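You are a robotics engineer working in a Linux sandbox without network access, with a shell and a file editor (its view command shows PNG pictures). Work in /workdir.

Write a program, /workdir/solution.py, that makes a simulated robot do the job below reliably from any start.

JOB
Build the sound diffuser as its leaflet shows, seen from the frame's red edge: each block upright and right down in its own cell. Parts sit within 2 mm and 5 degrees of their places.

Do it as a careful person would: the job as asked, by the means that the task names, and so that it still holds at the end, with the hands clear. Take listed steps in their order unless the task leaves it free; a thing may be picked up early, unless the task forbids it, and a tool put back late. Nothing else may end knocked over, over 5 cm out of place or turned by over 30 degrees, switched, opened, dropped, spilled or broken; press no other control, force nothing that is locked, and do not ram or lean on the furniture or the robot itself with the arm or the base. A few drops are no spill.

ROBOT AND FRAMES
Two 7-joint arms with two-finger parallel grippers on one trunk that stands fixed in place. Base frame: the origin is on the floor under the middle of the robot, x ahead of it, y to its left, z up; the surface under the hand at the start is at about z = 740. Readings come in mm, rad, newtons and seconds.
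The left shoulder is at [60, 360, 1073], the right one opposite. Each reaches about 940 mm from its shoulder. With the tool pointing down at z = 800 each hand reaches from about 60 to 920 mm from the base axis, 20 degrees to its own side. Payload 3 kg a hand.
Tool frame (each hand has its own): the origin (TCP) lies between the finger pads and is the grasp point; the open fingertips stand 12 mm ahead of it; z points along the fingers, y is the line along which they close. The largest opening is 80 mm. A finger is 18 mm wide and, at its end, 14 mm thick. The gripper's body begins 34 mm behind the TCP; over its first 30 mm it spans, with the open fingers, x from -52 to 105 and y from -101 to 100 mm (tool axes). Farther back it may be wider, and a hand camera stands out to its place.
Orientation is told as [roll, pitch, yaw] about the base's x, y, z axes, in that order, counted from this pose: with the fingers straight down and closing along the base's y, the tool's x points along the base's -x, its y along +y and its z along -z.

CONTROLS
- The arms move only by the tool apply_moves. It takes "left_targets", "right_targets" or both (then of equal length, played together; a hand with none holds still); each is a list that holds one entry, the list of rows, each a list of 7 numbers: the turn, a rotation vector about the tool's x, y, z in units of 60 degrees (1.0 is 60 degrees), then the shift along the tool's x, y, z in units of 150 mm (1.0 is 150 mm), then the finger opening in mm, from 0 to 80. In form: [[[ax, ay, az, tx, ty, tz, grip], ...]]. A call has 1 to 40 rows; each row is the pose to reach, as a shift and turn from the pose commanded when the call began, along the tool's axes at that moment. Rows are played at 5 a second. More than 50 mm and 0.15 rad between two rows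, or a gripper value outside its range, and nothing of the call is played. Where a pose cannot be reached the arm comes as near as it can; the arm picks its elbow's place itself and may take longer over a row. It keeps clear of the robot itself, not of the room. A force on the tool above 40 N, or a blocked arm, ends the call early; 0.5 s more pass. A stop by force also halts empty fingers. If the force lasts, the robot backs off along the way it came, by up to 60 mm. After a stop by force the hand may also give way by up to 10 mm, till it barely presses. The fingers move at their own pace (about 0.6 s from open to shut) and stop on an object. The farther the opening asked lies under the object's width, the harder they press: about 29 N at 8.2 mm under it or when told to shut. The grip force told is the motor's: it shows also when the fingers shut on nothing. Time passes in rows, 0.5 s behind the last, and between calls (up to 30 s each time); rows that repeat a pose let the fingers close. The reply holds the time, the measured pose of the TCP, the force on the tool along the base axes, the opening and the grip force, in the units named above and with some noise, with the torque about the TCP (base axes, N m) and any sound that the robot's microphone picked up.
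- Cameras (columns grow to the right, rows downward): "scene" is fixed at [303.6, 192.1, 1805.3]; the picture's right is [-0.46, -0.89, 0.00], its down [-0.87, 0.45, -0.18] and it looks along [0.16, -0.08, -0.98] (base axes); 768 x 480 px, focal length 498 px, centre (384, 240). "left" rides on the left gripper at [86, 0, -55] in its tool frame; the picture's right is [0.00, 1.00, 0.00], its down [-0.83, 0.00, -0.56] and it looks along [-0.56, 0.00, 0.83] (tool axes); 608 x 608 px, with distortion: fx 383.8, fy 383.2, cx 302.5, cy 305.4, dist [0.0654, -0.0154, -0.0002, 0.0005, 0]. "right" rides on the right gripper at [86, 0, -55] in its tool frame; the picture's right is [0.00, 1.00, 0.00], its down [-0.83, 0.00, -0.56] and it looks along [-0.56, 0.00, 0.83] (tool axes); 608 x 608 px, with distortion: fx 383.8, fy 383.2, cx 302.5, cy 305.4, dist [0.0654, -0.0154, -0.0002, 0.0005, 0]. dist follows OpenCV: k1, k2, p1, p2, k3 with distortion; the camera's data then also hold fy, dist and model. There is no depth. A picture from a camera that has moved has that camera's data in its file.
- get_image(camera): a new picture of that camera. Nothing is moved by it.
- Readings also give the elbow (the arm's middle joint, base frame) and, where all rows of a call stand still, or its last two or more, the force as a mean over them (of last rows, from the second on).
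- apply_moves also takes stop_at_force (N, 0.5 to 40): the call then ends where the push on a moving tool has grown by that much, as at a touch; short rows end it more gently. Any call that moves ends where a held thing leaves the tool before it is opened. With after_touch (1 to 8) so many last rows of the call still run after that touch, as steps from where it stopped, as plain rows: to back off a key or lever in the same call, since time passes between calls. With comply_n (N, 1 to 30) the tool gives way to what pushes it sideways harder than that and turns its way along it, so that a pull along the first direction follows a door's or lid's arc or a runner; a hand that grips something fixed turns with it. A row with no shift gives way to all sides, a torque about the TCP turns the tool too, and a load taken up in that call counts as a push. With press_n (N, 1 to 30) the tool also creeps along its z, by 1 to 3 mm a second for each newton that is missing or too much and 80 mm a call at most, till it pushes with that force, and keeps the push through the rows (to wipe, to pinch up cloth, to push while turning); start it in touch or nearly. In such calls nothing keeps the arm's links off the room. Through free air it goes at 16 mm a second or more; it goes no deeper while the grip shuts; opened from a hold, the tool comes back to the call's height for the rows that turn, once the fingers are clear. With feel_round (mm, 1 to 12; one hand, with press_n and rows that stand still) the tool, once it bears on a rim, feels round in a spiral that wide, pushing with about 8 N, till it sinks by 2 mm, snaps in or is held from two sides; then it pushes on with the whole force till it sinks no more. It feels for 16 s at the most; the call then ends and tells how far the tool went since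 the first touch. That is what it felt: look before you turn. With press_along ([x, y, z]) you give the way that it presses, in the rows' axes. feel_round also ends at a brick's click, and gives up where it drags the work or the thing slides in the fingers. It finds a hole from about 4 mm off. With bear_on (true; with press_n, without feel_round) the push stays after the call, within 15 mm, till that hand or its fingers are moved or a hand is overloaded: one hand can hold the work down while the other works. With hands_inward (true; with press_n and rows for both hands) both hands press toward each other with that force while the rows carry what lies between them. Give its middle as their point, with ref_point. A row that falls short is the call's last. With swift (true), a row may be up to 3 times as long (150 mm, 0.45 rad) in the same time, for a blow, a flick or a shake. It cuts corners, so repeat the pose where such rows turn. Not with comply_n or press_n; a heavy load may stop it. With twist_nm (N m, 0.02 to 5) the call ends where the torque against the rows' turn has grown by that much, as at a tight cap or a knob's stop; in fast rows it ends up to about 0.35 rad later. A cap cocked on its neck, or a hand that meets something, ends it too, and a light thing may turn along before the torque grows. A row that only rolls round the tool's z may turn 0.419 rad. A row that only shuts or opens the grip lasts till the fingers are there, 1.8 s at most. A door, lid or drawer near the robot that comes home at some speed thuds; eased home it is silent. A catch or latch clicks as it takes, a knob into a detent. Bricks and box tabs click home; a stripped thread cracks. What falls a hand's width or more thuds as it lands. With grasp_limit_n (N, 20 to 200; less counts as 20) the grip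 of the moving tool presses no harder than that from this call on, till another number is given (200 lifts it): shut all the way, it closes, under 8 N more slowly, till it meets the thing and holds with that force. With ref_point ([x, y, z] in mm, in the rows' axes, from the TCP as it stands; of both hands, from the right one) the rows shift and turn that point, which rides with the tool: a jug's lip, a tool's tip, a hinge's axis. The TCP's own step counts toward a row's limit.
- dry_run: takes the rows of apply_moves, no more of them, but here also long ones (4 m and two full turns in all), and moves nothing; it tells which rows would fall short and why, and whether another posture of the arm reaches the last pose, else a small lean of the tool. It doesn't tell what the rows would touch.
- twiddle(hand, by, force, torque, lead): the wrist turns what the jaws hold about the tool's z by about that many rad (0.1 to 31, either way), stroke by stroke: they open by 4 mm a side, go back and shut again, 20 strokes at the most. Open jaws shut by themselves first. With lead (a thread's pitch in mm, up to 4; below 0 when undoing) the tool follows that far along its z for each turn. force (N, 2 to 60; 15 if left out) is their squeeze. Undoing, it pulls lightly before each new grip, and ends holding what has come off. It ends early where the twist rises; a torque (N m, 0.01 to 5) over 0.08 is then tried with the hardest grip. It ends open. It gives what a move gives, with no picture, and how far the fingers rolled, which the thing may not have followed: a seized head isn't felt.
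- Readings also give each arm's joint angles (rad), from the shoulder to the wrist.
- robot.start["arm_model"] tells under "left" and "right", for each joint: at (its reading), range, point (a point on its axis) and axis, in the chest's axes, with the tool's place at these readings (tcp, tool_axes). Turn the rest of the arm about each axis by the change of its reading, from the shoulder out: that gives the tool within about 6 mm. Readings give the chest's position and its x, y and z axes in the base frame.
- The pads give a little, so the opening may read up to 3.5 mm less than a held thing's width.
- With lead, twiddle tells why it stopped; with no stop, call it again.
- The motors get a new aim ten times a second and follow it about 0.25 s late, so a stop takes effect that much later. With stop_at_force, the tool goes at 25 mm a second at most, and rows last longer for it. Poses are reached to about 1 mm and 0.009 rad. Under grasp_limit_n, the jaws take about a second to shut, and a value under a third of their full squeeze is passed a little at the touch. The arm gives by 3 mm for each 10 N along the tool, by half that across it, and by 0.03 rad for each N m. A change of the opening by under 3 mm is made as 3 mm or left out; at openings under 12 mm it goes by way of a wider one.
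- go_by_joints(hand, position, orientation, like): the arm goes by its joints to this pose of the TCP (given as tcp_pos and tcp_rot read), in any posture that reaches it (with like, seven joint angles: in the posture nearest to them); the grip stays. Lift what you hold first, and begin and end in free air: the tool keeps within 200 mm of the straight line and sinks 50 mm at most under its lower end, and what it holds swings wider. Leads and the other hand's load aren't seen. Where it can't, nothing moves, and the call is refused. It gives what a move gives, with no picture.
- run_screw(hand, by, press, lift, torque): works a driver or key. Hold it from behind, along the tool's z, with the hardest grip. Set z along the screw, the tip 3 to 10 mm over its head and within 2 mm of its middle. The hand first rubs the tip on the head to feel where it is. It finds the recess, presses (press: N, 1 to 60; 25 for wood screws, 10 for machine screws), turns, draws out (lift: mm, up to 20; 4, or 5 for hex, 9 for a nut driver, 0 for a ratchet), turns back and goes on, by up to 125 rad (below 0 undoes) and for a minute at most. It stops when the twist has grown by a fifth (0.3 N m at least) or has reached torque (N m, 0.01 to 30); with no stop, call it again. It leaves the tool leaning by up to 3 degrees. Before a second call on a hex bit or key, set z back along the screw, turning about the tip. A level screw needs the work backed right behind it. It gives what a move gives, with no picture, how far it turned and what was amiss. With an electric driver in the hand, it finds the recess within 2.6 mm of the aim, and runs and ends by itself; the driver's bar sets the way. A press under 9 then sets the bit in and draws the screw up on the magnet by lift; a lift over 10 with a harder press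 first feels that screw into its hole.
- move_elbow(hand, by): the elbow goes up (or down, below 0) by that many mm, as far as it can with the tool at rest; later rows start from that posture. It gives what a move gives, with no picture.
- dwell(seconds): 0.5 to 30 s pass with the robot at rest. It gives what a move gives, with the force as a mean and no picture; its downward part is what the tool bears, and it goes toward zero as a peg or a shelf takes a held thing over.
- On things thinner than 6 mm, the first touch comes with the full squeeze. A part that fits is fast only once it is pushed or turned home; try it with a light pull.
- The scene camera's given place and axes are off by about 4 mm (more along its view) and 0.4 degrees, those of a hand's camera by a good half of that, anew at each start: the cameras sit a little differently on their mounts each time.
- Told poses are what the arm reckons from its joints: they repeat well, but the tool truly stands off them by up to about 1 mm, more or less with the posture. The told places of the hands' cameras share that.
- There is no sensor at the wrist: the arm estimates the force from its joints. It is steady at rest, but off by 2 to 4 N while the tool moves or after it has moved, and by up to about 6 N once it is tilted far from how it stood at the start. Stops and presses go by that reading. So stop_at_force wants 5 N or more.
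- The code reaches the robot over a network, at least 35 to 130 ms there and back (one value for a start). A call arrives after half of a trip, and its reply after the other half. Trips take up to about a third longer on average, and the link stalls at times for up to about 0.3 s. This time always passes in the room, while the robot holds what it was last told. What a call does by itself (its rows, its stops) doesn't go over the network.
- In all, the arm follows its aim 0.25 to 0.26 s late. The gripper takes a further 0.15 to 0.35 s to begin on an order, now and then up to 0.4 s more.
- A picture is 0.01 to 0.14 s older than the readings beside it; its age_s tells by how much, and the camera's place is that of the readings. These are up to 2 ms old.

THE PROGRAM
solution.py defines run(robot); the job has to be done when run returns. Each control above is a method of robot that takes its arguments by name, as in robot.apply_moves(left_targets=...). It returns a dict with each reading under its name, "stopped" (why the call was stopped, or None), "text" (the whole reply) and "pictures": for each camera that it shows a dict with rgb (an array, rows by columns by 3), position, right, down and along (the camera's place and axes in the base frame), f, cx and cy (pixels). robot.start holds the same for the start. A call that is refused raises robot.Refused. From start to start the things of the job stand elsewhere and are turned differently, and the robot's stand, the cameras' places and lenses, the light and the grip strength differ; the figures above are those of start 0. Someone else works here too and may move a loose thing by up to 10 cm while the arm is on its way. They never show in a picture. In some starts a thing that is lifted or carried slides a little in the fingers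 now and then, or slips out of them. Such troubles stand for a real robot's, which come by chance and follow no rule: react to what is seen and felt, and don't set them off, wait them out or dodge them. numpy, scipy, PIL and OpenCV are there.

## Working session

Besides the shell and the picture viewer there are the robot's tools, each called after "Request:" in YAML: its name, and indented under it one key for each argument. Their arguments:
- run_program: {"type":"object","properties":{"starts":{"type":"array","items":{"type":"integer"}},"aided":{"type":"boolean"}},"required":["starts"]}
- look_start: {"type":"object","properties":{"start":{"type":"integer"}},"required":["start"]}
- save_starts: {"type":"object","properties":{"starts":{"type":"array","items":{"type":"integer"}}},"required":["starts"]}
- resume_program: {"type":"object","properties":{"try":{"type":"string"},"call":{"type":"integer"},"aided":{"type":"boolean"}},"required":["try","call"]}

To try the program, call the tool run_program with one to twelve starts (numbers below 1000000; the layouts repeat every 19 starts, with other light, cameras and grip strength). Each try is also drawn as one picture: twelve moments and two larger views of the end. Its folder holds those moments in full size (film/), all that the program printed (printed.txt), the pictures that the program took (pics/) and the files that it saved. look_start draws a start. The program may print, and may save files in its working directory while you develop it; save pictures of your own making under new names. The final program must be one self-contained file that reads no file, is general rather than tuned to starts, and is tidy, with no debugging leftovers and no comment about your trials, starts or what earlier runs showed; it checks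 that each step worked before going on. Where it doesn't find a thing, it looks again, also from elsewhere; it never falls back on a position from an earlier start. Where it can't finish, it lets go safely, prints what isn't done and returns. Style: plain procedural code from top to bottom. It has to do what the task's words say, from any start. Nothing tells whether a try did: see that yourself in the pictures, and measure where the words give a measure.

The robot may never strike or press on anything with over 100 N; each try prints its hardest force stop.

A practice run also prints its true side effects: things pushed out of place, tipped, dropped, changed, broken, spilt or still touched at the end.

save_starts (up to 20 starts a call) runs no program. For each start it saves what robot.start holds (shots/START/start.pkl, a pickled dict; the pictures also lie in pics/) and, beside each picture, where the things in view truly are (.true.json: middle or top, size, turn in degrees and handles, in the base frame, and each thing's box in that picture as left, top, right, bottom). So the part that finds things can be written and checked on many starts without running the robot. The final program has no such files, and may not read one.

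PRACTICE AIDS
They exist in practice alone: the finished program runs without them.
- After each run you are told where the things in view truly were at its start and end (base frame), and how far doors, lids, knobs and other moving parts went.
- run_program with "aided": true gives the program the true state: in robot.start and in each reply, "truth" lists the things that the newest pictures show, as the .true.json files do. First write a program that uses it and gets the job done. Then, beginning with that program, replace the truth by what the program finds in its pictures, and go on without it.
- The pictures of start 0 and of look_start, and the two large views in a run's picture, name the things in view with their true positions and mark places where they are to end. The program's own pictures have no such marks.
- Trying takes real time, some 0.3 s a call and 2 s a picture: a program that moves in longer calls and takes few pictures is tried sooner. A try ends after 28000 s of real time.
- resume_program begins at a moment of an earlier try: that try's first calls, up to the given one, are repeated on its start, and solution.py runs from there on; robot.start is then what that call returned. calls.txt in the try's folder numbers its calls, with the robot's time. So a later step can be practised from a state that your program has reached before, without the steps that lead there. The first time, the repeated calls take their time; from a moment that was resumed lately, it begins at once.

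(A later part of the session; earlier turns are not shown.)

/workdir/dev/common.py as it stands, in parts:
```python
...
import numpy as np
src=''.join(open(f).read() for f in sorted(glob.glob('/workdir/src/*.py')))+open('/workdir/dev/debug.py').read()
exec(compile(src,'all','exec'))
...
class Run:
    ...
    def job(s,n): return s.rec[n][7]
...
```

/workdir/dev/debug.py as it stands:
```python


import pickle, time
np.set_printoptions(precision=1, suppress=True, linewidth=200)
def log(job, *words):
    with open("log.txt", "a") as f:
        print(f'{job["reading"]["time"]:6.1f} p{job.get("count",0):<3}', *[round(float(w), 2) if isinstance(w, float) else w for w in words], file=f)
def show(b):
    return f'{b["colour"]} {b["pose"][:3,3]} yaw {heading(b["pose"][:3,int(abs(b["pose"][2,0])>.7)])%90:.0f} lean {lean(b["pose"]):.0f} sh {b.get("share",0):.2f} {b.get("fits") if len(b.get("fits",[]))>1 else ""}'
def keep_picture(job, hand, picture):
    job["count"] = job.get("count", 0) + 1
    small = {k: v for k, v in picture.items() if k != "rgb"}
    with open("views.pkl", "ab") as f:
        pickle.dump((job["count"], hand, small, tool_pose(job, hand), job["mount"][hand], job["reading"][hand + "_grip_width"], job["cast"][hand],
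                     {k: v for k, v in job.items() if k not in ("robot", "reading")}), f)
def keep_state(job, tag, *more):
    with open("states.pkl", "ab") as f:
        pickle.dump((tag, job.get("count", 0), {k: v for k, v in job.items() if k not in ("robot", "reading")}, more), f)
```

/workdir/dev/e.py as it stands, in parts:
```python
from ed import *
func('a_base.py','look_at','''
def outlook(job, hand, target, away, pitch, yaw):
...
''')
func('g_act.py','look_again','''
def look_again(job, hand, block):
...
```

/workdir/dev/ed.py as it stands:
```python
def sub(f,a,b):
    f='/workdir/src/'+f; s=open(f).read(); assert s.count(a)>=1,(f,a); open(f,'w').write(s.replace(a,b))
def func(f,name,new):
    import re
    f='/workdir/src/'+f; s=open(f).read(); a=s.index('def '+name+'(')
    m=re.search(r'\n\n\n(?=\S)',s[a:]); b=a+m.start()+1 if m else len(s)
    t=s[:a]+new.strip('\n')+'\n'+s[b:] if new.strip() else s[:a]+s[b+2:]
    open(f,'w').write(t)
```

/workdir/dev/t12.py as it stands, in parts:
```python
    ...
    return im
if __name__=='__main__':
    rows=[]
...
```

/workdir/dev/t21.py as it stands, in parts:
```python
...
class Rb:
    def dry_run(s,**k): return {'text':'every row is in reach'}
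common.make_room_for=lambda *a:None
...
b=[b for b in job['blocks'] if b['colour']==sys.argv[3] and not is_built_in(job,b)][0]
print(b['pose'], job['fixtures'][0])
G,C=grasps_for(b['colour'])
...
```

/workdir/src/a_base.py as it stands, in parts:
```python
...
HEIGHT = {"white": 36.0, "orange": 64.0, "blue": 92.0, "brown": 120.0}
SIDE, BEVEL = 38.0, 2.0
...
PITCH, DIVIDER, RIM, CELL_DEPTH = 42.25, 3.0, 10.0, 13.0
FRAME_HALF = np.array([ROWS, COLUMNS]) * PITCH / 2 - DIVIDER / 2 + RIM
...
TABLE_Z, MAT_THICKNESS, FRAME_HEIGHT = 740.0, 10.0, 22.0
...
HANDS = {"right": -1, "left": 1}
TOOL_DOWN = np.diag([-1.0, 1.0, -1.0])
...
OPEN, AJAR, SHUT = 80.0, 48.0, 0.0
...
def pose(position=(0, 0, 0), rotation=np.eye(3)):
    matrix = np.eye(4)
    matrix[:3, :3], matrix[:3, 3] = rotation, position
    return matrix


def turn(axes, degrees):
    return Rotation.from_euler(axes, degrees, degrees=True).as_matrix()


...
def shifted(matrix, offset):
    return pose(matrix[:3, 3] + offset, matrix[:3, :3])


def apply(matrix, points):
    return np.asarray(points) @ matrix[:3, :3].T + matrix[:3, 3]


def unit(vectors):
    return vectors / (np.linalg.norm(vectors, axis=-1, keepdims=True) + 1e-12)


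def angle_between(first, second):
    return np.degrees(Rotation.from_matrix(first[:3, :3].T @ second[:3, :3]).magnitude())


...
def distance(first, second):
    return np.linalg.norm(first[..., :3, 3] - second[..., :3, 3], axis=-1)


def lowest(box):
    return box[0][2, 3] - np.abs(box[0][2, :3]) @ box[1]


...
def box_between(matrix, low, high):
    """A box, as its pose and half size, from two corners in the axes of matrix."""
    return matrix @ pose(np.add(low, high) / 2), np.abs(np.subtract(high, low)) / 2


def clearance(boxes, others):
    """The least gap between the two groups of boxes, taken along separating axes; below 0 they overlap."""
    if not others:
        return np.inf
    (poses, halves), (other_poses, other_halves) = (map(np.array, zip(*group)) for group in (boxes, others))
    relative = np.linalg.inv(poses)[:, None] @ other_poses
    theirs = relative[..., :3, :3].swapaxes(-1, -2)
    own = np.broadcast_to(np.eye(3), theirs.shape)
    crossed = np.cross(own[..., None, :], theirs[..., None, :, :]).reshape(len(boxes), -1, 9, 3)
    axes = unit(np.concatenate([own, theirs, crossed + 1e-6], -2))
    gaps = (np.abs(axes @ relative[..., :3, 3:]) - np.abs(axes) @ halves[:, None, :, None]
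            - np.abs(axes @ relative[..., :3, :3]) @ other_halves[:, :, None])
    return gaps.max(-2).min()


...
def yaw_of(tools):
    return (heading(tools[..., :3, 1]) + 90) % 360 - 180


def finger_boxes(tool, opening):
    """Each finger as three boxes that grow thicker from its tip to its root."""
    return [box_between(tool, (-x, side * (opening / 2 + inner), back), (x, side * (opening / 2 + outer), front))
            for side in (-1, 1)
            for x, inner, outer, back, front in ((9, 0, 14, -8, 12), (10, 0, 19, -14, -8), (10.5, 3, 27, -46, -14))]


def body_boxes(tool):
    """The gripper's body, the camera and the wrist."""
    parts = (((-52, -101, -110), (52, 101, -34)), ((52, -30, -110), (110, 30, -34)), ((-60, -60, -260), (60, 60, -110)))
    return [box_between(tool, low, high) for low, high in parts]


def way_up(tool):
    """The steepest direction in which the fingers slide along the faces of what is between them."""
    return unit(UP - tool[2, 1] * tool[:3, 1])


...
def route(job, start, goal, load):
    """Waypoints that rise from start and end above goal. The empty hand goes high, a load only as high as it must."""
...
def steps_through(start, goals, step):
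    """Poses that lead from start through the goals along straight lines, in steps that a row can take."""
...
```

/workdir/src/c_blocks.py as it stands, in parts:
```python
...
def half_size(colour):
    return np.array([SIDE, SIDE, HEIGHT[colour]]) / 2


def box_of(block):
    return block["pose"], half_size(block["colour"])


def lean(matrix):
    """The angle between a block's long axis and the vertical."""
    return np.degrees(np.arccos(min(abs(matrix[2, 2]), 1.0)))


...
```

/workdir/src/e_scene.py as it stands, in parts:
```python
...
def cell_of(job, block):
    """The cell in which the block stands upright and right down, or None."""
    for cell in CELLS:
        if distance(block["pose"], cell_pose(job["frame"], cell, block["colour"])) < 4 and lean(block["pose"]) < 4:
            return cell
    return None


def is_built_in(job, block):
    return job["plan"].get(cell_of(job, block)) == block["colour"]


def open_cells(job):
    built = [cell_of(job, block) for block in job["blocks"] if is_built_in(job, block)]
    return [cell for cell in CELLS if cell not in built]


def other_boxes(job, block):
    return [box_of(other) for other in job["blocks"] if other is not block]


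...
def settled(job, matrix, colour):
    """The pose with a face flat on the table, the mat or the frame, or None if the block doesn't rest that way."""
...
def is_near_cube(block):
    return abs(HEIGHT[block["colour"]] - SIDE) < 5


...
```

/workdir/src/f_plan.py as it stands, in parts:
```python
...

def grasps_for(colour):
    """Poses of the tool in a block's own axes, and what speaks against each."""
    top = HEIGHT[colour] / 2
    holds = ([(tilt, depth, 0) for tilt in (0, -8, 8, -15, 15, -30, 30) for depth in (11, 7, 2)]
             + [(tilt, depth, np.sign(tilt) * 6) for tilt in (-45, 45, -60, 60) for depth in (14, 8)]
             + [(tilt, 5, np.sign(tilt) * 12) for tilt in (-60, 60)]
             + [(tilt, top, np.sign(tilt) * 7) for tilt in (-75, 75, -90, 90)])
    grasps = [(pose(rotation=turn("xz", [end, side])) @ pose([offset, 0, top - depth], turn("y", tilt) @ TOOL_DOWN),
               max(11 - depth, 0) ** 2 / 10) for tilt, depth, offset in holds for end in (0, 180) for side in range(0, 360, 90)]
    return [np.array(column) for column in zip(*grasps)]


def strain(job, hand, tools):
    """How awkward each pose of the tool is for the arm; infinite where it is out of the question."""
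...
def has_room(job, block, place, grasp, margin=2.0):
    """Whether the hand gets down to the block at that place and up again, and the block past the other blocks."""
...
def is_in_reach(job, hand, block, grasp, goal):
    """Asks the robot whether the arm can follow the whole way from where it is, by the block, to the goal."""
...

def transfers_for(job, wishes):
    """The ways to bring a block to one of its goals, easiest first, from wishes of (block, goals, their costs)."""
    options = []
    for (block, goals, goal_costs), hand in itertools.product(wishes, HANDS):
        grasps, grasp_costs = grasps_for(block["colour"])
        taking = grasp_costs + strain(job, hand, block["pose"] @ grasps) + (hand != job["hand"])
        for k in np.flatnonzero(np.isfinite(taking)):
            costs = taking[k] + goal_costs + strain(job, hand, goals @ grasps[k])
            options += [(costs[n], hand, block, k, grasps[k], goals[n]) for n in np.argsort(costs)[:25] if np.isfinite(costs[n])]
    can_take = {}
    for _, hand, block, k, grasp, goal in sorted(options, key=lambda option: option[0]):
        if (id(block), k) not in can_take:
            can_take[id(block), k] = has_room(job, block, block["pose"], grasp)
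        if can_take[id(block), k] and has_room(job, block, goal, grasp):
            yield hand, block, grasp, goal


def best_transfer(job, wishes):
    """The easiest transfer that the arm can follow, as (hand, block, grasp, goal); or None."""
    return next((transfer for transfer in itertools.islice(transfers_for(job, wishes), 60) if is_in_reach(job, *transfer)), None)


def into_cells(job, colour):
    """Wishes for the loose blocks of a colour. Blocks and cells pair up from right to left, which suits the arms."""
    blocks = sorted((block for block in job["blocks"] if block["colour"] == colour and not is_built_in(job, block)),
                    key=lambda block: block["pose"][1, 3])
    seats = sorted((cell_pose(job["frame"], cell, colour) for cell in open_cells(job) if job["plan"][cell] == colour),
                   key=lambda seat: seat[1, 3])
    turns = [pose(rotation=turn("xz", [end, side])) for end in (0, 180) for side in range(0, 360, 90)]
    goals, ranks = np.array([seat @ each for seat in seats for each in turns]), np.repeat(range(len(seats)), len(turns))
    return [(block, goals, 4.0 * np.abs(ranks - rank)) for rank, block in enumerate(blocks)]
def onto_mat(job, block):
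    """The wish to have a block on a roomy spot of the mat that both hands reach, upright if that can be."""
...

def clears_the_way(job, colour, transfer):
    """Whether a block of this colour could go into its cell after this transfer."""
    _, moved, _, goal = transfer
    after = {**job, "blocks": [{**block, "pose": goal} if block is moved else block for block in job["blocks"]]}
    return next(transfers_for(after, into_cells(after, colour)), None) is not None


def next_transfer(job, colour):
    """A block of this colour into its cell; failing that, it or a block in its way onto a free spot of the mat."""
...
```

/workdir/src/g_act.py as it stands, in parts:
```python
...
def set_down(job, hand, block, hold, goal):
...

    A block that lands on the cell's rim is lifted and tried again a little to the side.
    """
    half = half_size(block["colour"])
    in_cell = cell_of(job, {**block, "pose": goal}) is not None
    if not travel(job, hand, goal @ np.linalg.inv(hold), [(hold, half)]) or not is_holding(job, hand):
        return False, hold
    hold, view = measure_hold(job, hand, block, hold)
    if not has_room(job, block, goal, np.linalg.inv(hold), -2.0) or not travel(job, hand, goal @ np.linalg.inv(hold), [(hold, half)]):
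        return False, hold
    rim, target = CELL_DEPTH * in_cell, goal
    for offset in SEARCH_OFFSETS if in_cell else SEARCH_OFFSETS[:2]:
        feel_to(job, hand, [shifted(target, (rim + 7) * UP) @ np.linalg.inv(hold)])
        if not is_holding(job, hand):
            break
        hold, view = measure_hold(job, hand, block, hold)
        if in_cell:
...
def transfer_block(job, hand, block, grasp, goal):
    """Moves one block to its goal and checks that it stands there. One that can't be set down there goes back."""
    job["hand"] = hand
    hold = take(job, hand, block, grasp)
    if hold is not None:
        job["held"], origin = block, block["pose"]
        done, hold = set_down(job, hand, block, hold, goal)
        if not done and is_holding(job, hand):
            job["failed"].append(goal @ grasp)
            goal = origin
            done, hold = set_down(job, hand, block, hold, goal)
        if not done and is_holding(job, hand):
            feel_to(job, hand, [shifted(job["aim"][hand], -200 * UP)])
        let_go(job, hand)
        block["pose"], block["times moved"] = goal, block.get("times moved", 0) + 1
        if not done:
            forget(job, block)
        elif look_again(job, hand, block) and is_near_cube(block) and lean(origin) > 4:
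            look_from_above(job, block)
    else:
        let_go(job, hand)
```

```bash
cd /workdir; cat dev/ed.py dev/t16.py dev/sum.py; cat dev/exp4.py; nproc; python3 -c "import mujoco" ; which gcc cc; python3 dev/sum.py 018 | cut -c1-150 | head -40; grep -h "seated" runs/018*/log.txt | awk '{print $4,$7,$8}' | sort -k2 -n | head -5;  grep -h "seated" runs/018*/log.txt | awk '{print $4,$7,$8}' | sort -k3 -n | head -8
```

```text
def sub(f,a,b):
    f='/workdir/src/'+f; s=open(f).read(); assert s.count(a)>=1,(f,a); open(f,'w').write(s.replace(a,b))
def func(f,name,new):
    import re
    f='/workdir/src/'+f; s=open(f).read(); a=s.index('def '+name+'(')
    m=re.search(r'\n\n\n(?=\S)',s[a:]); b=a+m.start()+1 if m else len(s)
    t=s[:a]+new.strip('\n')+'\n'+s[b:] if new.strip() else s[:a]+s[b+2:]
    open(f,'w').write(t)
from common import *
R=Run('016_start0')
tag,n,job,more=R.states[2]
V=[R.view(k) for k in range(n-more[0]+1,n+1)]
c=np.array([608,-135,778.])
for v in V:
    p=project(v,c); 
    if not hidden(v,c[None],[])[0]:
        l=sample(v['log'],project(v,c+np.array([[0,0,19],[5,5,19],[-5,-5,19]])));print(p,(l-l[:,1:2]).mean(0),l.max(1),sample(colour_map(v),project(v,c+19*UP)[None]))
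print(show(refit(job,{'colour':'white','pose':pose(c)},V)), is_possible(job,{'colour':'white','pose':pose(c,turn('x',90))}))
low, high = job["frame"][:3, 3] + [-330, -440, -30], job["frame"][:3, 3] + [170, 440, 150]
hull=colour_hull(V,low,high,other_boxes(job,None))
i=np.round((c-low)/4).astype(int);print(hull[i[0]-6:i[0]+7:2,i[1]-6:i[1]+7:2,i[2]+3,0])
for a in (True,):
    for b in new_blocks(job,V,hull,low,'white',a)[:14]: print(a,show(b),is_possible(job,b))
import sys,glob,re
for d in sorted(glob.glob('/workdir/runs/'+sys.argv[1]+'*'),key=lambda d:(d.split('_')[0],int(d.split('start')[1]))):
    L=open(d+'/log.txt').read().split('\n'); out=[]; nt=0; nd=0; miss=0; first=True
    for l in L:
        t=l.split()[0] if l else ''; s=re.sub(r'\s+',' ',l)
        if 'TRANSFER' in l:
            nt+=1; first=False; cur=s
            if 'to (array' in l: out.append(re.sub(r' sh .*grasp',' g',s)[:150])
        elif ' down [' in l:
            z=float(re.findall(r'down \[(.*?)\]',l)[0].split()[2]); nd+=1; miss+=z>2
        elif 'survey' in l:
            if not first or ' 6 ' not in l: out.append(s.replace("'",'')[:70])
        elif 'found' in l and (not first or l.endswith('True')): out.append(s[:100])
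        elif 'gone' in l: out.append(s[:110])
        elif 'move ended' in l and 'force on the tool changed' not in l: out.append(s[:140])
        elif 'SLID' in l and float(l.split()[3])<.7: out.append(s[:90])
        elif ' look ' in l:
            sh=float(re.findall(r'sh ([-\d.]+)',l)[0])
            if sh<.6: out.append(s[:110])
        elif ' grip ' in l and abs(float(l.split()[3])-38)>2: out.append(s)
        elif ' frame ' in l and float(l.split()[3])<.4: out.append(s[:70])
    print('==',d.split('/')[-1],'transfers',nt,'downs',nd,'rim',miss)
    for o in out: print('   ',o)

def build(job):
    find_frame(job)
    job["plan"]=dict(zip(CELLS,[{'bl':'blue','or':'orange','wh':'white','br':'brown'}[w] for w in 'bl or wh bl or br or br bl wh br or wh bl or br wh bl'.split()]))
    survey(job)
    for b in sorted([b for b in job["blocks"] if b["colour"]=="white"],key=lambda b:b["pose"][1,3]):
        hand=min(HANDS,key=lambda h:abs(np.linalg.norm(b["pose"][:2,3]-job["shoulder"][h][:2])-450))
        for away,pitch in ((200,23),):
            v=look_at(job,hand,b["pose"][:3,3],away,pitch,0)
            keep_state(job,"nadir",b)
            log(job,"nadir",hand,show(b),v["camera"][:3,3]-b["pose"][:3,3],show(refit(job,b,[v])))
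    return None
2
== 018_start0 transfers 23 downs 20 rim 0
     88.5 p21 found white [299.3 287.1 759.6] yaw 81 lean 90 sh 0.69 True
     132.8 p28 move ended right stopped in row 4 (right hand): the held thing left the tool; the commanded [-173.9 46.2 -4.1] 67.49
     154.8 p35 found white [392. 37.8 768.6] yaw 67 lean 0 sh 0.82 False
     154.8 p35 survey 6 {white: 0, orange: 0, blue: 0, brown: 0}
     227.4 p45 TRANSFER right white [300.4 287. 759.6] yaw 81 lean 90 g [0. 7. 0.] yaw -9 tilt 90 to (array([376. , -12.4, 769.6]), 90) 90
     259.0 p51 TRANSFER right white [376.4 -12.3 769.6] yaw 0 lean 90 g [ 0. 12. -13.] yaw 90 tilt 60 to (array([376. , -62.4, 768.6]), 0) 90
     636.5 p120 move ended right stopped in row 4 (right hand): the held thing left the tool; the commanded [ 44.9 -207.9 -65.7] 3.74
     653.3 p126 found brown [ 609.7 -300.7 810.6] yaw 86 lean 0 sh 0.98 False
     653.3 p126 survey 6 {white: 0, orange: 0, blue: 0, brown: 0}
     725.6 p138 move ended right stopped in row 9 (right hand): the held thing left the tool; the commanded [ 39.7 -189. 1.5] 3.1
     744.0 p144 found brown [ 611.2 -300.8 810.6] yaw 87 lean 0 sh 0.97 False
     744.0 p144 survey 6 {white: 0, orange: 0, blue: 0, brown: 0}
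     791.7 p155 survey 6 {white: 0, orange: 0, blue: 0, brown: 0}
== 018_start7 transfers 21 downs 20 rim 1
     82.3 p23 look white [385.7 -16.2 768.3] yaw 3 lean 0 sh -0.19 [-0.4 -1.3 -0. ]
     105.6 p30 found white [466.4 -37.2 768.3] yaw 3 lean 0 sh 0.82 False
     105.6 p30 survey 6 {white: 0, orange: 0, blue: 0, brown: 0}
     196.7 p45 TRANSFER right blue [532.4 51.1 796.3] yaw 83 lean 0 g [ 0. 0. 39.] yaw -7 tilt 8 to (array([ 376. , -162.3, 796.3]), 0) 0
     226.3 p56 found blue [532.6 51.1 796.3] yaw 82 lean 0 sh 0.88 False
     226.3 p56 survey 6 {white: 0, orange: 0, blue: 0, brown: 0}
     226.3 p56 TRANSFER left blue [532.6 51.1 796.3] yaw 82 lean 0 g [ 0. 0. 39.] yaw -8 tilt 8 to (array([ 376. , -162.3, 796.3]), 0) 0
     571.5 p124 frame 0.35 [-0.6 -0.8 -0.1] (0, 0)
     639.1 p136 look brown [610.7 142.5 810.3] yaw 86 lean 0 sh 0.58 [0.3 0.5 0. ]
     654.9 p138 move ended left [-4.8 -1. -1.3] 0.22
     677.2 p146 survey 6 {white: 0, orange: 0, blue: 0, brown: 0}
== 018_start12 transfers 8 downs 6 rim 0
     144.7 p33 move ended right stopped in row 25 (right hand): the held thing left the tool; the commanded [-0.1 0.1 -0.2] 0.27
     175.9 p40 survey 6 {white: 1, orange: 0, blue: 0, brown: 0}
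     227.3 p50 survey 14 {white: 1, orange: 0, blue: 0, brown: 0}
     275.9 p59 found white [706.4 -17.8 790.9] yaw 9 lean 58 sh 0.90 True
     275.9 p59 survey 22 {white: 0, orange: 0, blue: 0, brown: 0}
     275.9 p59 TRANSFER right white [ 485.6 -277.6 768.9] yaw 90 lean 0 g [ 0. 0. 16.] yaw 0 tilt 0 to (array([475.6, -62.8, 768.9]), 0) 0
     325.9 p69 TRANSFER left brown [710.5 117.5 810.9] yaw 3 lean 0 g [ 0. 0. 49.] yaw 3 tilt 0 to (array([475.6, -62.8, 810.9]), 0) 0
     337.0 p71 move ended left stopped in row 8 (left hand): the held thing left the tool; the commanded p [206.9 159.5 0.5] 2.92
     353.6 p77 found brown [708.3 117.2 810.9] yaw 3 lean 0 sh 0.96 False
     353.6 p77 survey 6 {white: 0, orange: 0, blue: 0, brown: 0}
     358.2 p77 TRANSFER left brown [708.3 117.2 810.9] yaw 3 lean 0 g [ 0. 0. 49.] yaw 3 tilt 0 to (array([475.6, -62.8, 810.9]), 0) 0
     380.1 p82 TRANSFER left blue [635.3 117.4 796.9] yaw 0 lean 0 g [ 0. 0. 35.] yaw 0 tilt 0 to (array([ 475.3, -187.8, 796.9]), 0) 0
     420.5 p93 survey 6 {white: 0, orange: 0, blue: 0, brown: 0}
orange None 0.5
orange None 0.55
orange None 0.55
white None -0.3
white None -0.45
white None -0.55
white None -0.55
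white None -0.5
white None -0.45
white None -0.45
white None -0.3
white None 0.1
white None 0.1which: no gcc in (/usr/local/sbin:/usr/local/bin:/usr/sbin:/usr/bin:/sbin:/bin)
which: no cc in (/usr/local/sbin:/usr/local/bin:/usr/sbin:/usr/bin:/sbin:/bin)
```

```bash
cd /workdir; python3 -c "import mujoco; print(mujoco.__version__)" 2>&1 | tail -1; python3 - <<'EOF'
import re,glob,collections,numpy as np
S=collections.defaultdict(list)
for f in glob.glob('/workdir/runs/018*/log.txt'):
    for l in open(f):
        m=re.search(r'seated (\w+) \(\d, \d\) (\S+) (\S+)',l)
        if m: S[m[1]].append((None if m[2]=='None' else float(m[2]),float(m[3])))
for c,v in S.items():
    a=[x for x in v if x[0] is not None]
    print(c,len(v),'hidden',len(v)-len(a),'colour',np.percentile([x[0] for x in a],[0,10,50]).round(2),'edges',np.percentile([x[1] for x in a],[0,10,50]).round(2))
EOF
grep -h "sides" runs/018*/log.txt | cut -c14-60 | tr '\n' ';'
```

```text
3.10.0
white 59 hidden 11 colour [0.77 0.82 0.91] edges [0.75 0.81 0.89]
blue 45 hidden 0 colour [0.78 0.86 0.95] edges [0.82 0.89 0.93]
brown 28 hidden 0 colour [0.85 0.89 0.94] edges [0.78 0.8  0.86]
orange 46 hidden 3 colour [0.78 0.84 0.93] edges [0.67 0.8  0.9 ]
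 sides [38.3 38.3 37.3] 2; sides [38.3 38.3 37.3] 2; sides [38.4 38.2 37.4] 2; sides [36.1 38.1 37.1] 0; sides [38.1 38.3 37.3] 2; sides [38.  37.  36.2] 2; sides [38.2 38.1 37.2] 2; sides [38.2 38.1 37.2] 2; sides [37.4 37.4 36.4] 2; sides [38. 38. 37.] 2; sides [37.5 37.6 36.6] 2; sides [40.4 36.5 39.4] 1; sides [38.1 39.1 33.8] 2; sides [39.9 36.1 38.9] 1; sides [36.8 37.8 36. ] 2; sides [38.3 38.  37.3] 2; sides [37.8 37.9 36.9] 2; sides [37.5 37.7 36.7] 2; sides [38.2 38.2 37.2] 2; sides [38.2 38.1 37.2] 2; sides [38.4 38.1 37.4] 2; sides [38.  37.9 37. ] 2; sides [38.  37.9 37. ] 2; sides [37.5 37.5 36.5] 2; sides [38.3 38.2 37.3] 2; sides [37.9 38.  37. ] 2; sides [37.8 37.7 36.8] 2; sides [38.3 38.4 37.4] 2; sides [38.2 37.7 37.2] 2; sides [38.3 38.1 37.3] 2; sides [37.9 37.8 36.9] 2; sides [37.7 37.5 36.7] 2; sides [38.4 38.2 37.4] 2;
```

```bash
cd /workdir; cat > dev/drops.py <<'EOF'
# my own small model of frame and blocks: resting poses after a drop on the way
from common import *
import common, mujoco, copy
class Rb:
    def dry_run(s,**k): return {'text':'every row is in reach'}
common.make_room_for=lambda *a:None
def geom(box,half,extra=''):
    q=Rotation.from_matrix(box[:3,:3]).as_quat()[[3,0,1,2]]
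    return f'pos="{" ".join(map(str,box[:3,3]/1000))}" quat="{" ".join(map(str,q))}"', " ".join(map(str,np.array(half)/1000))
def drop(job,block,at,vel,rng):
    F=job['frame']; S=list(job['ground'][:2])+[box_between(F,(*-FRAME_HALF,-22),(*FRAME_HALF,-13)),job['fixtures'][0]]
    for s in (-1,1):
        S+=[box_between(F,(s*FRAME_HALF[0],-FRAME_HALF[1],-22),(s*(FRAME_HALF[0]-RIM),FRAME_HALF[1],0)),box_between(F,(-FRAME_HALF[0],s*FRAME_HALF[1],-22),(FRAME_HALF[0],s*(FRAME_HALF[1]-RIM),0))]
    for x in (-.5,.5): S.append(box_between(F,(x*PITCH-1.5,-FRAME_HALF[1],-22),(x*PITCH+1.5,FRAME_HALF[1],0)))
    for y in range(-2,3): S.append(box_between(F,(-FRAME_HALF[0],y*PITCH-1.5,-22),(FRAME_HALF[0],y*PITCH+1.5,0)))
    x='<mujoco><option timestep="0.001" cone="elliptic"/><default><geom type="box" density="550" friction="0.55" solref="0.004 1"/></default><worldbody>'
    for b,h in S:
        p,s=geom(b,h); x+=f'<geom {p} size="{s}"/>'
    for b in job['blocks']:
        p,s=geom(at if b is block else b['pose'],half_size(b['colour'])); x+=f'<body {p}><freejoint/><geom size="{s}"/></body>'
    m=mujoco.MjModel.from_xml_string(x+'</worldbody></mujoco>'); d=mujoco.MjData(m)
    k=[b is block for b in job['blocks']].index(True)
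    d.qvel[6*k:6*k+3]=vel/1000; d.qvel[6*k+3:6*k+6]=rng.normal(0,1.5,3)
    mujoco.mj_step(m,d,1500)
    return [pose(d.xpos[n+1]*1000,d.xmat[n+1].reshape(3,3)) for n in range(len(job['blocks']))]
if __name__=='__main__':
  rng=np.random.default_rng(int(sys.argv[1])); out=[]
  for name in sys.argv[2:]:
    R=Run(name); n=min(k for k in R.rec if len(R.job(k)['blocks'])==18); job=R.job(n); job['robot']=Rb(); job['held']=None
    for step in range(30):
        wanted={job['plan'][c] for c in open_cells(job)}
        if not wanted: break
        tr=next_transfer(job,next(c for c in HEIGHT if c in wanted))
        if tr is None: break
        h,b,g,goal=tr; job['held']=b
        way=route(job,b['pose']@g,goal@g,[(np.linalg.inv(g),half_size(b['colour']))]); st=steps_through(way[0],way[1:],20.)
        job['held']=None
        for rep in range(4):
            k=max(len(st)-2-int(rng.integers(0,7)),1) if rep<3 else int(rng.integers(1,len(st)))
            k=min(k,len(st)-1)
            at=shifted(st[k]@np.linalg.inv(g),np.r_[rng.normal(0,3,2),0]); poses=drop(job,b,at,(st[k]-st[k-1])[:3,3]*5*rng.uniform(.5,1),rng)
            j={k:v for k,v in job.items() if k!='robot'}; j=copy.deepcopy(j)
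            for bb,p in zip(j['blocks'],poses):
                if distance(bb['pose'],p)>2 or angle_between(bb['pose'],p)>3:
                    s=settled(j,p,bb['colour']); bb['pose']=p if s is None else s; bb['dropped']=True
            out.append((name,step,j))
        b['pose']=goal; b['times moved']=b.get('times moved',0)+1; job['hand']=h
    print(name,len(out),flush=True)
  pickle.dump(out,open(f'/workdir/tmp/drops{sys.argv[1]}.pkl','wb'))
EOF
cd dev; (time python3 drops.py 1 018_start12 018_start13 018_start14 018_start7 > ../tmp/d1.txt 2>&1 &) ; time python3 drops.py 2 018_start15 016_start3 016_start9 016_start10; sleep 20; cat ../tmp/d1.txt
```

```text
018_start15 76
016_start3 152
016_start9 228
016_start10 300
018_start12 80
018_start13 156
018_start14 228
018_start7 300
real	0m51.248s
user	0m50.022s
sys	0m0.114s

real	0m51.945s
user	0m50.775s
sys	0m0.122s
```

```bash
cd /workdir; cat > dev/t22.py <<'EOF'
# offline planner on the dropped states
from common import *
import common, collections, copy
class Rb:
    def dry_run(s,**k): return {'text':'every row is in reach'}
common.make_room_for=lambda *a:None
def stray(job,b):
    return not is_built_in(job,b) and (lean(b['pose'])>4 or b['pose'][2,3]-HEIGHT[b['colour']]/2>job['frame'][2,3]-18)
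def kind(job,b):
    loc=apply(np.linalg.inv(job['frame']),b['pose'][:3,3])
    return b['colour'][:2]+('F' if (abs(loc[:2])<FRAME_HALF+10).all() else 'm')+('flat' if np.abs(b['pose'][2,:3]).max()>.997 else 'tilt')+'%d'%lean(b['pose'])
def play(job,verbose=False):
    job=copy.deepcopy(job); job['robot']=Rb(); n=0
    while n<25:
        if not any(stray(job,b) for b in job['blocks']): return n
        wanted={job['plan'][c] for c in open_cells(job)}
        colour=next(c for c in HEIGHT if c in wanted); tr=next_transfer(job,colour)
        if tr is None: return -1
        h,b,g,goal=tr; cell=cell_of(job,{**b,'pose':goal})
        if verbose: print(f"{h[0]}:{colour[:2]}/{kind(job,b)}{cell_of(job,b) or ''} g{g[:3,3].round()} t{lean(b['pose']@g):.0f}>{lean(goal@g):.0f} y{yaw_of(b['pose']@g):.0f}>{yaw_of(goal@g):.0f} {cell or (goal[:3,3].round(),lean(goal).round())}")
        b['pose']=goal; b['times moved']=b.get('times moved',0)+1; job['hand']=h; n+=1
    return -2
def cases(k):
    return [(i,name,step,job) for i,(name,step,job) in enumerate(pickle.load(open(f'/workdir/tmp/drops{k}.pkl','rb'))) if any(stray(job,b) and b.get('dropped') for b in job['blocks'])]
if __name__=='__main__':
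    C=cases(sys.argv[1]); res=collections.Counter(); only=list(map(int,sys.argv[2:])); bad=[]
    for i,name,step,job in C:
        if only and i not in only: continue
        t=time.time(); r=play(job,bool(only)); res[r]+=1
        if r<0 or only: bad.append(i); print(i,name[-7:],step,r,[(kind(job,b),apply(np.linalg.inv(job['frame']),b['pose'][:3,3]).round().tolist()) for b in job['blocks'] if stray(job,b)],'%.0fs'%(time.time()-t),flush=True)
    print(len(C),sorted(res.items()),*bad)
EOF
cd dev; (timeout 560 python3 t22.py 1 > ../tmp/p1.txt 2>&1 &) ; timeout 560 python3 t22.py 2 > ../tmp/p2.txt; sleep 5; cut -c1-170 ../tmp/p1.txt | tail -32;  tail -1 ../tmp/p2.txt
```

```text
206 start14 12 -1 [('blmtilt88', [114.0, -79.0, -5.0])] 0s
208 start14 13 -1 [('blFtilt81', [76.0, 107.0, 24.0])] 0s
209 start14 13 -1 [('brmtilt75', [55.0, 278.0, 11.0]), ('brmflat89', [56.0, 395.0, -13.0]), ('blmtilt68', [42.0, 152.0, 14.0])] 0s
210 start14 13 -1 [('blFflat89', [78.0, 15.0, 19.0])] 0s
212 start14 14 -1 [('brmtilt89', [103.0, 6.0, 4.0])] 0s
220 start14 16 -1 [('brFtilt48', [3.0, 79.0, 69.0])] 0s
221 start14 16 -1 [('brmflat90', [-11.0, 203.0, -3.0])] 0s
223 start14 16 -1 [('brmflat90', [-17.0, 202.0, -3.0])] 0s
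237 _start7 2 -1 [('whFtilt45', [4.0, 64.0, 19.0])] 2s
242 _start7 3 -1 [('whFtilt60', [4.0, -101.0, 18.0])] 2s
245 _start7 4 -1 [('orFflat90', [21.0, -38.0, 19.0])] 1s
247 _start7 4 -1 [('orFtilt64', [-11.0, 63.0, 29.0])] 1s
249 _start7 5 -1 [('orFflat89', [-28.0, 126.0, 19.0])] 4s
252 _start7 6 -1 [('ormflat90', [-120.0, -180.0, -3.0])] 2s
254 _start7 6 -1 [('ormtilt47', [-2.0, -147.0, 15.0])] 2s
255 _start7 6 -1 [('orFflat89', [-60.0, -112.0, 19.0])] 2s
257 _start7 7 -1 [('orFtilt53', [3.0, 93.0, 27.0])] 1s
258 _start7 7 -1 [('orFflat90', [40.0, 105.0, 19.0])] 1s
259 _start7 7 -1 [('ormflat90', [-86.0, 242.0, -3.0])] 5s
267 _start7 9 -1 [('blFtilt62', [-52.0, -138.0, 20.0])] 1s
270 _start7 10 -1 [('blFtilt30', [-11.0, -12.0, 42.0])] 14s
271 _start7 10 -1 [('blFtilt38', [-4.0, -32.0, 57.0])] 1s
280 _start7 13 -1 [('blmflat90', [-94.0, 146.0, -3.0])] 1s
283 _start7 13 -1 [('blFtilt15', [-36.0, 26.0, 45.0])] 0s
284 _start7 14 -1 [('brFtilt74', [45.0, 37.0, 85.0])] 0s
286 _start7 14 -1 [('brmtilt69', [106.0, 20.0, 7.0])] 0s
287 _start7 14 -1 [('brmflat90', [156.0, 55.0, -13.0])] 0s
291 _start7 15 -1 [('brFtilt60', [3.0, 80.0, 69.0])] 0s
294 _start7 16 -1 [('brmtilt87', [122.0, -122.0, -7.0])] 0s
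295 _start7 16 -1 [('brmtilt85', [112.0, -149.0, -5.0])] 0s
298 _start7 17 -1 [('brmflat89', [76.0, 162.0, -3.0])] 0s
255 [(-1, 92), (1, 54), (2, 23), (3, 36), (4, 26), (5, 9), (6, 8), (7, 6), (8, 1)] 10 16 21 22 24 25 29 30 33 36 41 42 45 46 48 49 50 52 54 61 68 70 72 77 78 87 89 97 101
262 [(-1, 66), (1, 61), (2, 37), (3, 34), (4, 30), (5, 18), (6, 10), (7, 4), (8, 2)] 3 9 10 25 26 34 42 44 47 51 52 67 68 69 71 83 93 96 108 112 115 116 118 124 128 132 140 147 178 179 187 189 190 192 193 202 205 206 208 213 215 225 227 238 239 240 244 252 253 255 256 257 263 264 269 272 273 275 278 280 281 282 284 285 293 295
```

```bash
cd /workdir; cp -r src tmp/src_018; cat > tmp/e1.py <<'EOF'
import sys; sys.path.insert(0,'/workdir/dev')
from ed import *
func('a_base.py','clearance','''
def gaps_to(boxes, others):
    """For each of the others, its least gap to the boxes, taken along separating axes; below 0 they overlap."""
    if not others:
        return np.zeros(0)
    (poses, halves), (other_poses, other_halves) = (map(np.array, zip(*group)) for group in (boxes, others))
    relative = np.linalg.inv(poses)[:, None] @ other_poses
    theirs = relative[..., :3, :3].swapaxes(-1, -2)
    own = np.broadcast_to(np.eye(3), theirs.shape)
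    crossed = np.cross(own[..., None, :], theirs[..., None, :, :]).reshape(len(boxes), -1, 9, 3)
    axes = unit(np.concatenate([own, theirs, crossed + 1e-6], -2))
    gaps = (np.abs(axes @ relative[..., :3, 3:]) - np.abs(axes) @ halves[:, None, :, None]
            - np.abs(axes @ relative[..., :3, :3]) @ other_halves[:, :, None])
    return gaps.max(-2).min(0)[:, 0]


def clearance(boxes, others):
    return gaps_to(boxes, others).min(initial=np.inf)
''')
func('f_plan.py','grasps_for','''
def has_fallen(job, block):
    """Whether the block lies, leans, or stands on or in the frame where it doesn't belong."""
    is_raised = lowest(box_of(block)) > job["frame"][2, 3] - FRAME_HEIGHT + 4
    return not is_built_in(job, block) and (lean(block["pose"]) > 4 or is_raised)


def grasps_for(job, block):
    """Poses of the tool in the block's own axes, and what speaks against each. A fallen block may be taken anywhere."""
    top = HEIGHT[block["colour"]] / 2
    holds = [(tilt, 0, top - depth) for tilt in (0, -8, 8, -15, 15, -30, 30) for depth in (11, 7, 2)]
    sides = [turn("xz", [end, side]) for end in (0, 180) for side in range(0, 360, 90)]
    if has_fallen(job, block):
        holds += itertools.product(range(-105, 106, 15), (-19, -14, -7, 0, 7, 14, 19), {top - 4, top - 11, max(top - 33, 0), 0})
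        sides = Rotation.create_group("O").as_matrix() if is_near_cube(block) else sides
    tools = np.array([pose([x, 0, z], turn("y", tilt) @ TOOL_DOWN) for tilt, x, z in holds])
    pads = tools[:, :3, 3] + 2 * tools[:, :3, 2]
    insets = np.minimum(SIDE / 2 - np.abs(pads[:, 0]), top - np.abs(pads[:, 2]))
    tools, costs = tools[insets > 1], np.maximum(13 - insets[insets > 1], 0) ** 2 / 10
    return np.concatenate([pose(rotation=side) @ tools for side in sides]), np.tile(costs, len(sides))
''')
func('f_plan.py','has_room','''
def blockers(job, block, place, grasp, margin=2.0):
    """The numbers of the blocks that keep the hand from getting down to the block at that place and up again with it.

    None if something else is in the way.
    """
    tool, box = place @ grasp, (place, half_size(block["colour"]))
    lifts = [pose(height * way_up(tool)) for height in (0, 15, 35, 70, 120)]
    fingers, body = finger_boxes(tool, AJAR), body_boxes(tool)
    if clearance(fingers + body, [box] + job["ground"]) < margin:
        return None
    fingers, body, load = ([(lift @ part, half) for lift in lifts for part, half in parts] for parts in (fingers, body, [box]))
    if clearance(body, [fixture for fixture in job["fixtures"] if clearance([box], [fixture]) > -15]) < margin:
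        return None
    boxes = other_boxes(job, None)
    in_the_way = (gaps_to(fingers + body, boxes) < margin) | (gaps_to(load, boxes) < -1.5)
    return frozenset(k for k in np.flatnonzero(in_the_way) if job["blocks"][k] is not block)
''')
func('f_plan.py','transfers_for','''
def transfers_for(job, wishes):
    """The ways to bring a block to one of its goals, easiest first, from wishes of (block, goals, their costs).

    Each is given as (hand, block, grasp, goal), with the blocks that are in its way.
    """
    options = []
    for (block, goals, goal_costs), hand in itertools.product(wishes, HANDS):
        grasps, grasp_costs = grasps_for(job, block)
        taking = grasp_costs + strain(job, hand, block["pose"] @ grasps) + (hand != job["hand"])
        for k in np.flatnonzero(np.isfinite(taking)):
            costs = taking[k] + goal_costs + strain(job, hand, goals @ grasps[k])
            options += [(costs[n], hand, block, k, grasps[k], goals[n]) for n in np.argsort(costs)[:25] if np.isfinite(costs[n])]
    at_start, at_goal = {}, {}
    for _, hand, block, k, grasp, goal in sorted(options, key=lambda option: option[0]):
        key = id(block), k
        if key not in at_start:
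            at_start[key] = blockers(job, block, block["pose"], grasp)
        if at_start[key] is None or (at_start[key] and at_goal.get(key) == frozenset()):
            continue
        at_goal[key] = blockers(job, block, goal, grasp)
        if at_goal[key] is not None:
            yield (hand, block, grasp, goal), at_start[key] | at_goal[key]
''')
func('f_plan.py','best_transfer','''
def best_transfer(job, wishes):
    """The easiest transfer with a free way that the arm can follow, or None; and the groups of blocks that bar other ways."""
    groups, asked = [], 0
    for transfer, group in transfers_for(job, wishes):
        if group and group not in groups:
            groups.append(group)
        elif not group and asked < 60:
            asked += 1
            if is_in_reach(job, *transfer):
                return transfer, []
    return None, groups
''')
func('f_plan.py','clears_the_way','''
def first_to_clear(job, group, may_grow):
    """The first of the transfers that take all these blocks away onto the mat; None if that can't be done.

    With may_grow, blocks that are in their way go too.
    """
    for block in group:
        transfer, groups = best_transfer(job, [onto_mat(job, block)])
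        rest = [other for other in group if other is not block]
        after = {**job, "blocks": [other for other in job["blocks"] if other is not block]}
        if transfer and (not rest or first_to_clear(after, rest, False)):
            return transfer
    return None
''')
func('f_plan.py','next_transfer','''
def transfer_toward(job, wishes):
    """A transfer that fulfils one of the wishes; failing that, one that helps to clear the way for it; or None."""
    transfer, groups = best_transfer(job, wishes)
    groups = [[job["blocks"][k] for k in group] for group in groups if not any(other < group for other in groups)]
    for group in sorted(groups, key=lambda group: sum(1 + 2 * is_built_in(job, block) for block in group))[:8]:
        if not transfer and all(block.get("times moved", 0) < 4 for block in group):
            transfer = first_to_clear(job, group, False)
    return transfer


def next_transfer(job, colour):
    """First what has fallen, into its cell or onto the mat; then a block of this colour into its cell, or nearer to it."""
    wishes = into_cells(job, colour)
    for block in job["blocks"]:
        if has_fallen(job, block) and block.get("times moved", 0) < 5:
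            transfer = (best_transfer(job, [wish for wish in wishes if wish[0] is block])[0]
                        or transfer_toward(job, [onto_mat(job, block)]))
            if transfer:
                return transfer
    return (transfer_toward(job, wishes)
            or transfer_toward(job, [onto_mat(job, block) for block, _, _ in wishes if block.get("times moved", 0) < 2]))
''')
sub('g_act.py','if not has_room(job, block, goal, np.linalg.inv(hold), -2.0) or','if blockers(job, block, goal, np.linalg.inv(hold), -2.0) != frozenset() or')
EOF
python3 tmp/e1.py; cd dev; timeout 500 python3 t22.py 1 206 208 210 212 220 237 242 245 247 252 2>&1 | cut -c1-170
```

```text
r:bl/blmflat0 g[ 0.  0. 39.] t8>8 y3>0 (2, 5)
206 start14 12 -1 [('blmtilt88', [114.0, -79.0, -5.0])] 0s
l:bl/blFtilt81 g[ 0. 19. 13.] t23>30 y-4>-90 (array([400.,  86., 770.]), np.float64(90.0))
l:bl/blmflat90 g[ 0.  7. 35.] t30>60 y-90>0 (array([375.,  11., 797.]), np.float64(0.0))
208 start14 13 2 [('blFtilt81', [76.0, 107.0, 24.0])] 1s
r:bl/blFflat0(1, 2) g[ 0.  0. 35.] t0>0 y0>0 (array([375.,  86., 797.]), np.float64(0.0))
r:bl/blFflat0(2, 1) g[ 0.  0. 35.] t0>0 y0>0 (array([ 376., -164.,  797.]), np.float64(0.0))
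r:bl/blFflat0(0, 3) g[ 0.  0. 35.] t0>0 y0>0 (array([376., -39., 797.]), np.float64(0.0))
r:bl/blmflat0 g[ 0.  0. 35.] t0>0 y0>0 (array([375., 136., 797.]), np.float64(0.0))
r:bl/blmflat0 g[ 0.  0. 35.] t0>0 y0>0 (array([375., -14., 797.]), np.float64(0.0))
r:bl/blmflat0 g[ 0.  0. 35.] t0>0 y0>0 (array([400., 136., 797.]), np.float64(0.0))
r:bl/blmflat0 g[ 0.  0. 35.] t0>0 y0>0 (array([375., -14., 797.]), np.float64(0.0))
r:bl/blmflat0 g[ 0.  0. 35.] t0>0 y0>0 (array([ 376., -164.,  797.]), np.float64(0.0))
r:bl/blmflat0 g[ 0.  0. 35.] t0>0 y0>0 (array([ 376., -164.,  797.]), np.float64(0.0))
r:bl/orFflat0(0, 4) g[ 0.  0. 25.] t8>8 y0>0 (array([426., -89., 783.]), np.float64(0.0))
r:or/blFflat89 g[ -0. -14.  13.] t0>0 y-12>90 (array([ 376., -314.,  770.]), np.float64(90.0))
r:or/blmflat90 g[  0.  -7. -13.] t45>45 y-90>0 (array([375.,  61., 797.]), np.float64(0.0))
210 start14 13 12 [('blFflat89', [78.0, 15.0, 19.0])] 38s
r:br/brmflat0 g[ 0.  0. 49.] t0>0 y-4>0 (1, 1)
l:br/brmflat0 g[ 0.  0. 49.] t0>0 y3>0 (1, 4)
l:br/brmflat0 g[ 0.  0. 49.] t0>0 y-42>0 (0, 5)
212 start14 14 -1 [('brmtilt89', [103.0, 6.0, 4.0])] 3s
r:br/brFtilt48 g[ 0.  0. 49.] t19>30 y90>0 (1, 4)
220 start14 16 1 [('brFtilt48', [3.0, 79.0, 69.0])] 0s
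r:wh/whFtilt45 g[  0. -14.  14.] t33>30 y74>-0 (2, 4)
237 _start7 2 1 [('whFtilt45', [4.0, 64.0, 19.0])] 0s
r:wh/whFtilt60 g[  0. -14.  19.] t47>15 y82>-90 (2, 0)
242 _start7 3 1 [('whFtilt60', [4.0, -101.0, 18.0])] 0s
r:or/orFflat90 g[  0.  19. -28.] t45>45 y95>-0 (0, 4)
245 _start7 4 1 [('orFflat90', [21.0, -38.0, 19.0])] 0s
r:or/orFtilt64 g[-14.   0.  21.] t35>30 y-9>-0 (2, 2)
247 _start7 4 1 [('orFtilt64', [-11.0, 63.0, 29.0])] 0s
r:or/blmflat0 g[ 0.  0. 35.] t0>0 y-4>-0 (array([376., -37., 796.]), np.float64(0.0))
r:or/ormflat90 g[ 19.   0. -28.] t45>45 y46>-0 (0, 1)
252 _start7 6 2 [('ormflat90', [-120.0, -180.0, -3.0])] 1s
255 [(-1, 2), (1, 5), (2, 2), (12, 1)] 206 208 210 212 220 237 242 245 247 252
```

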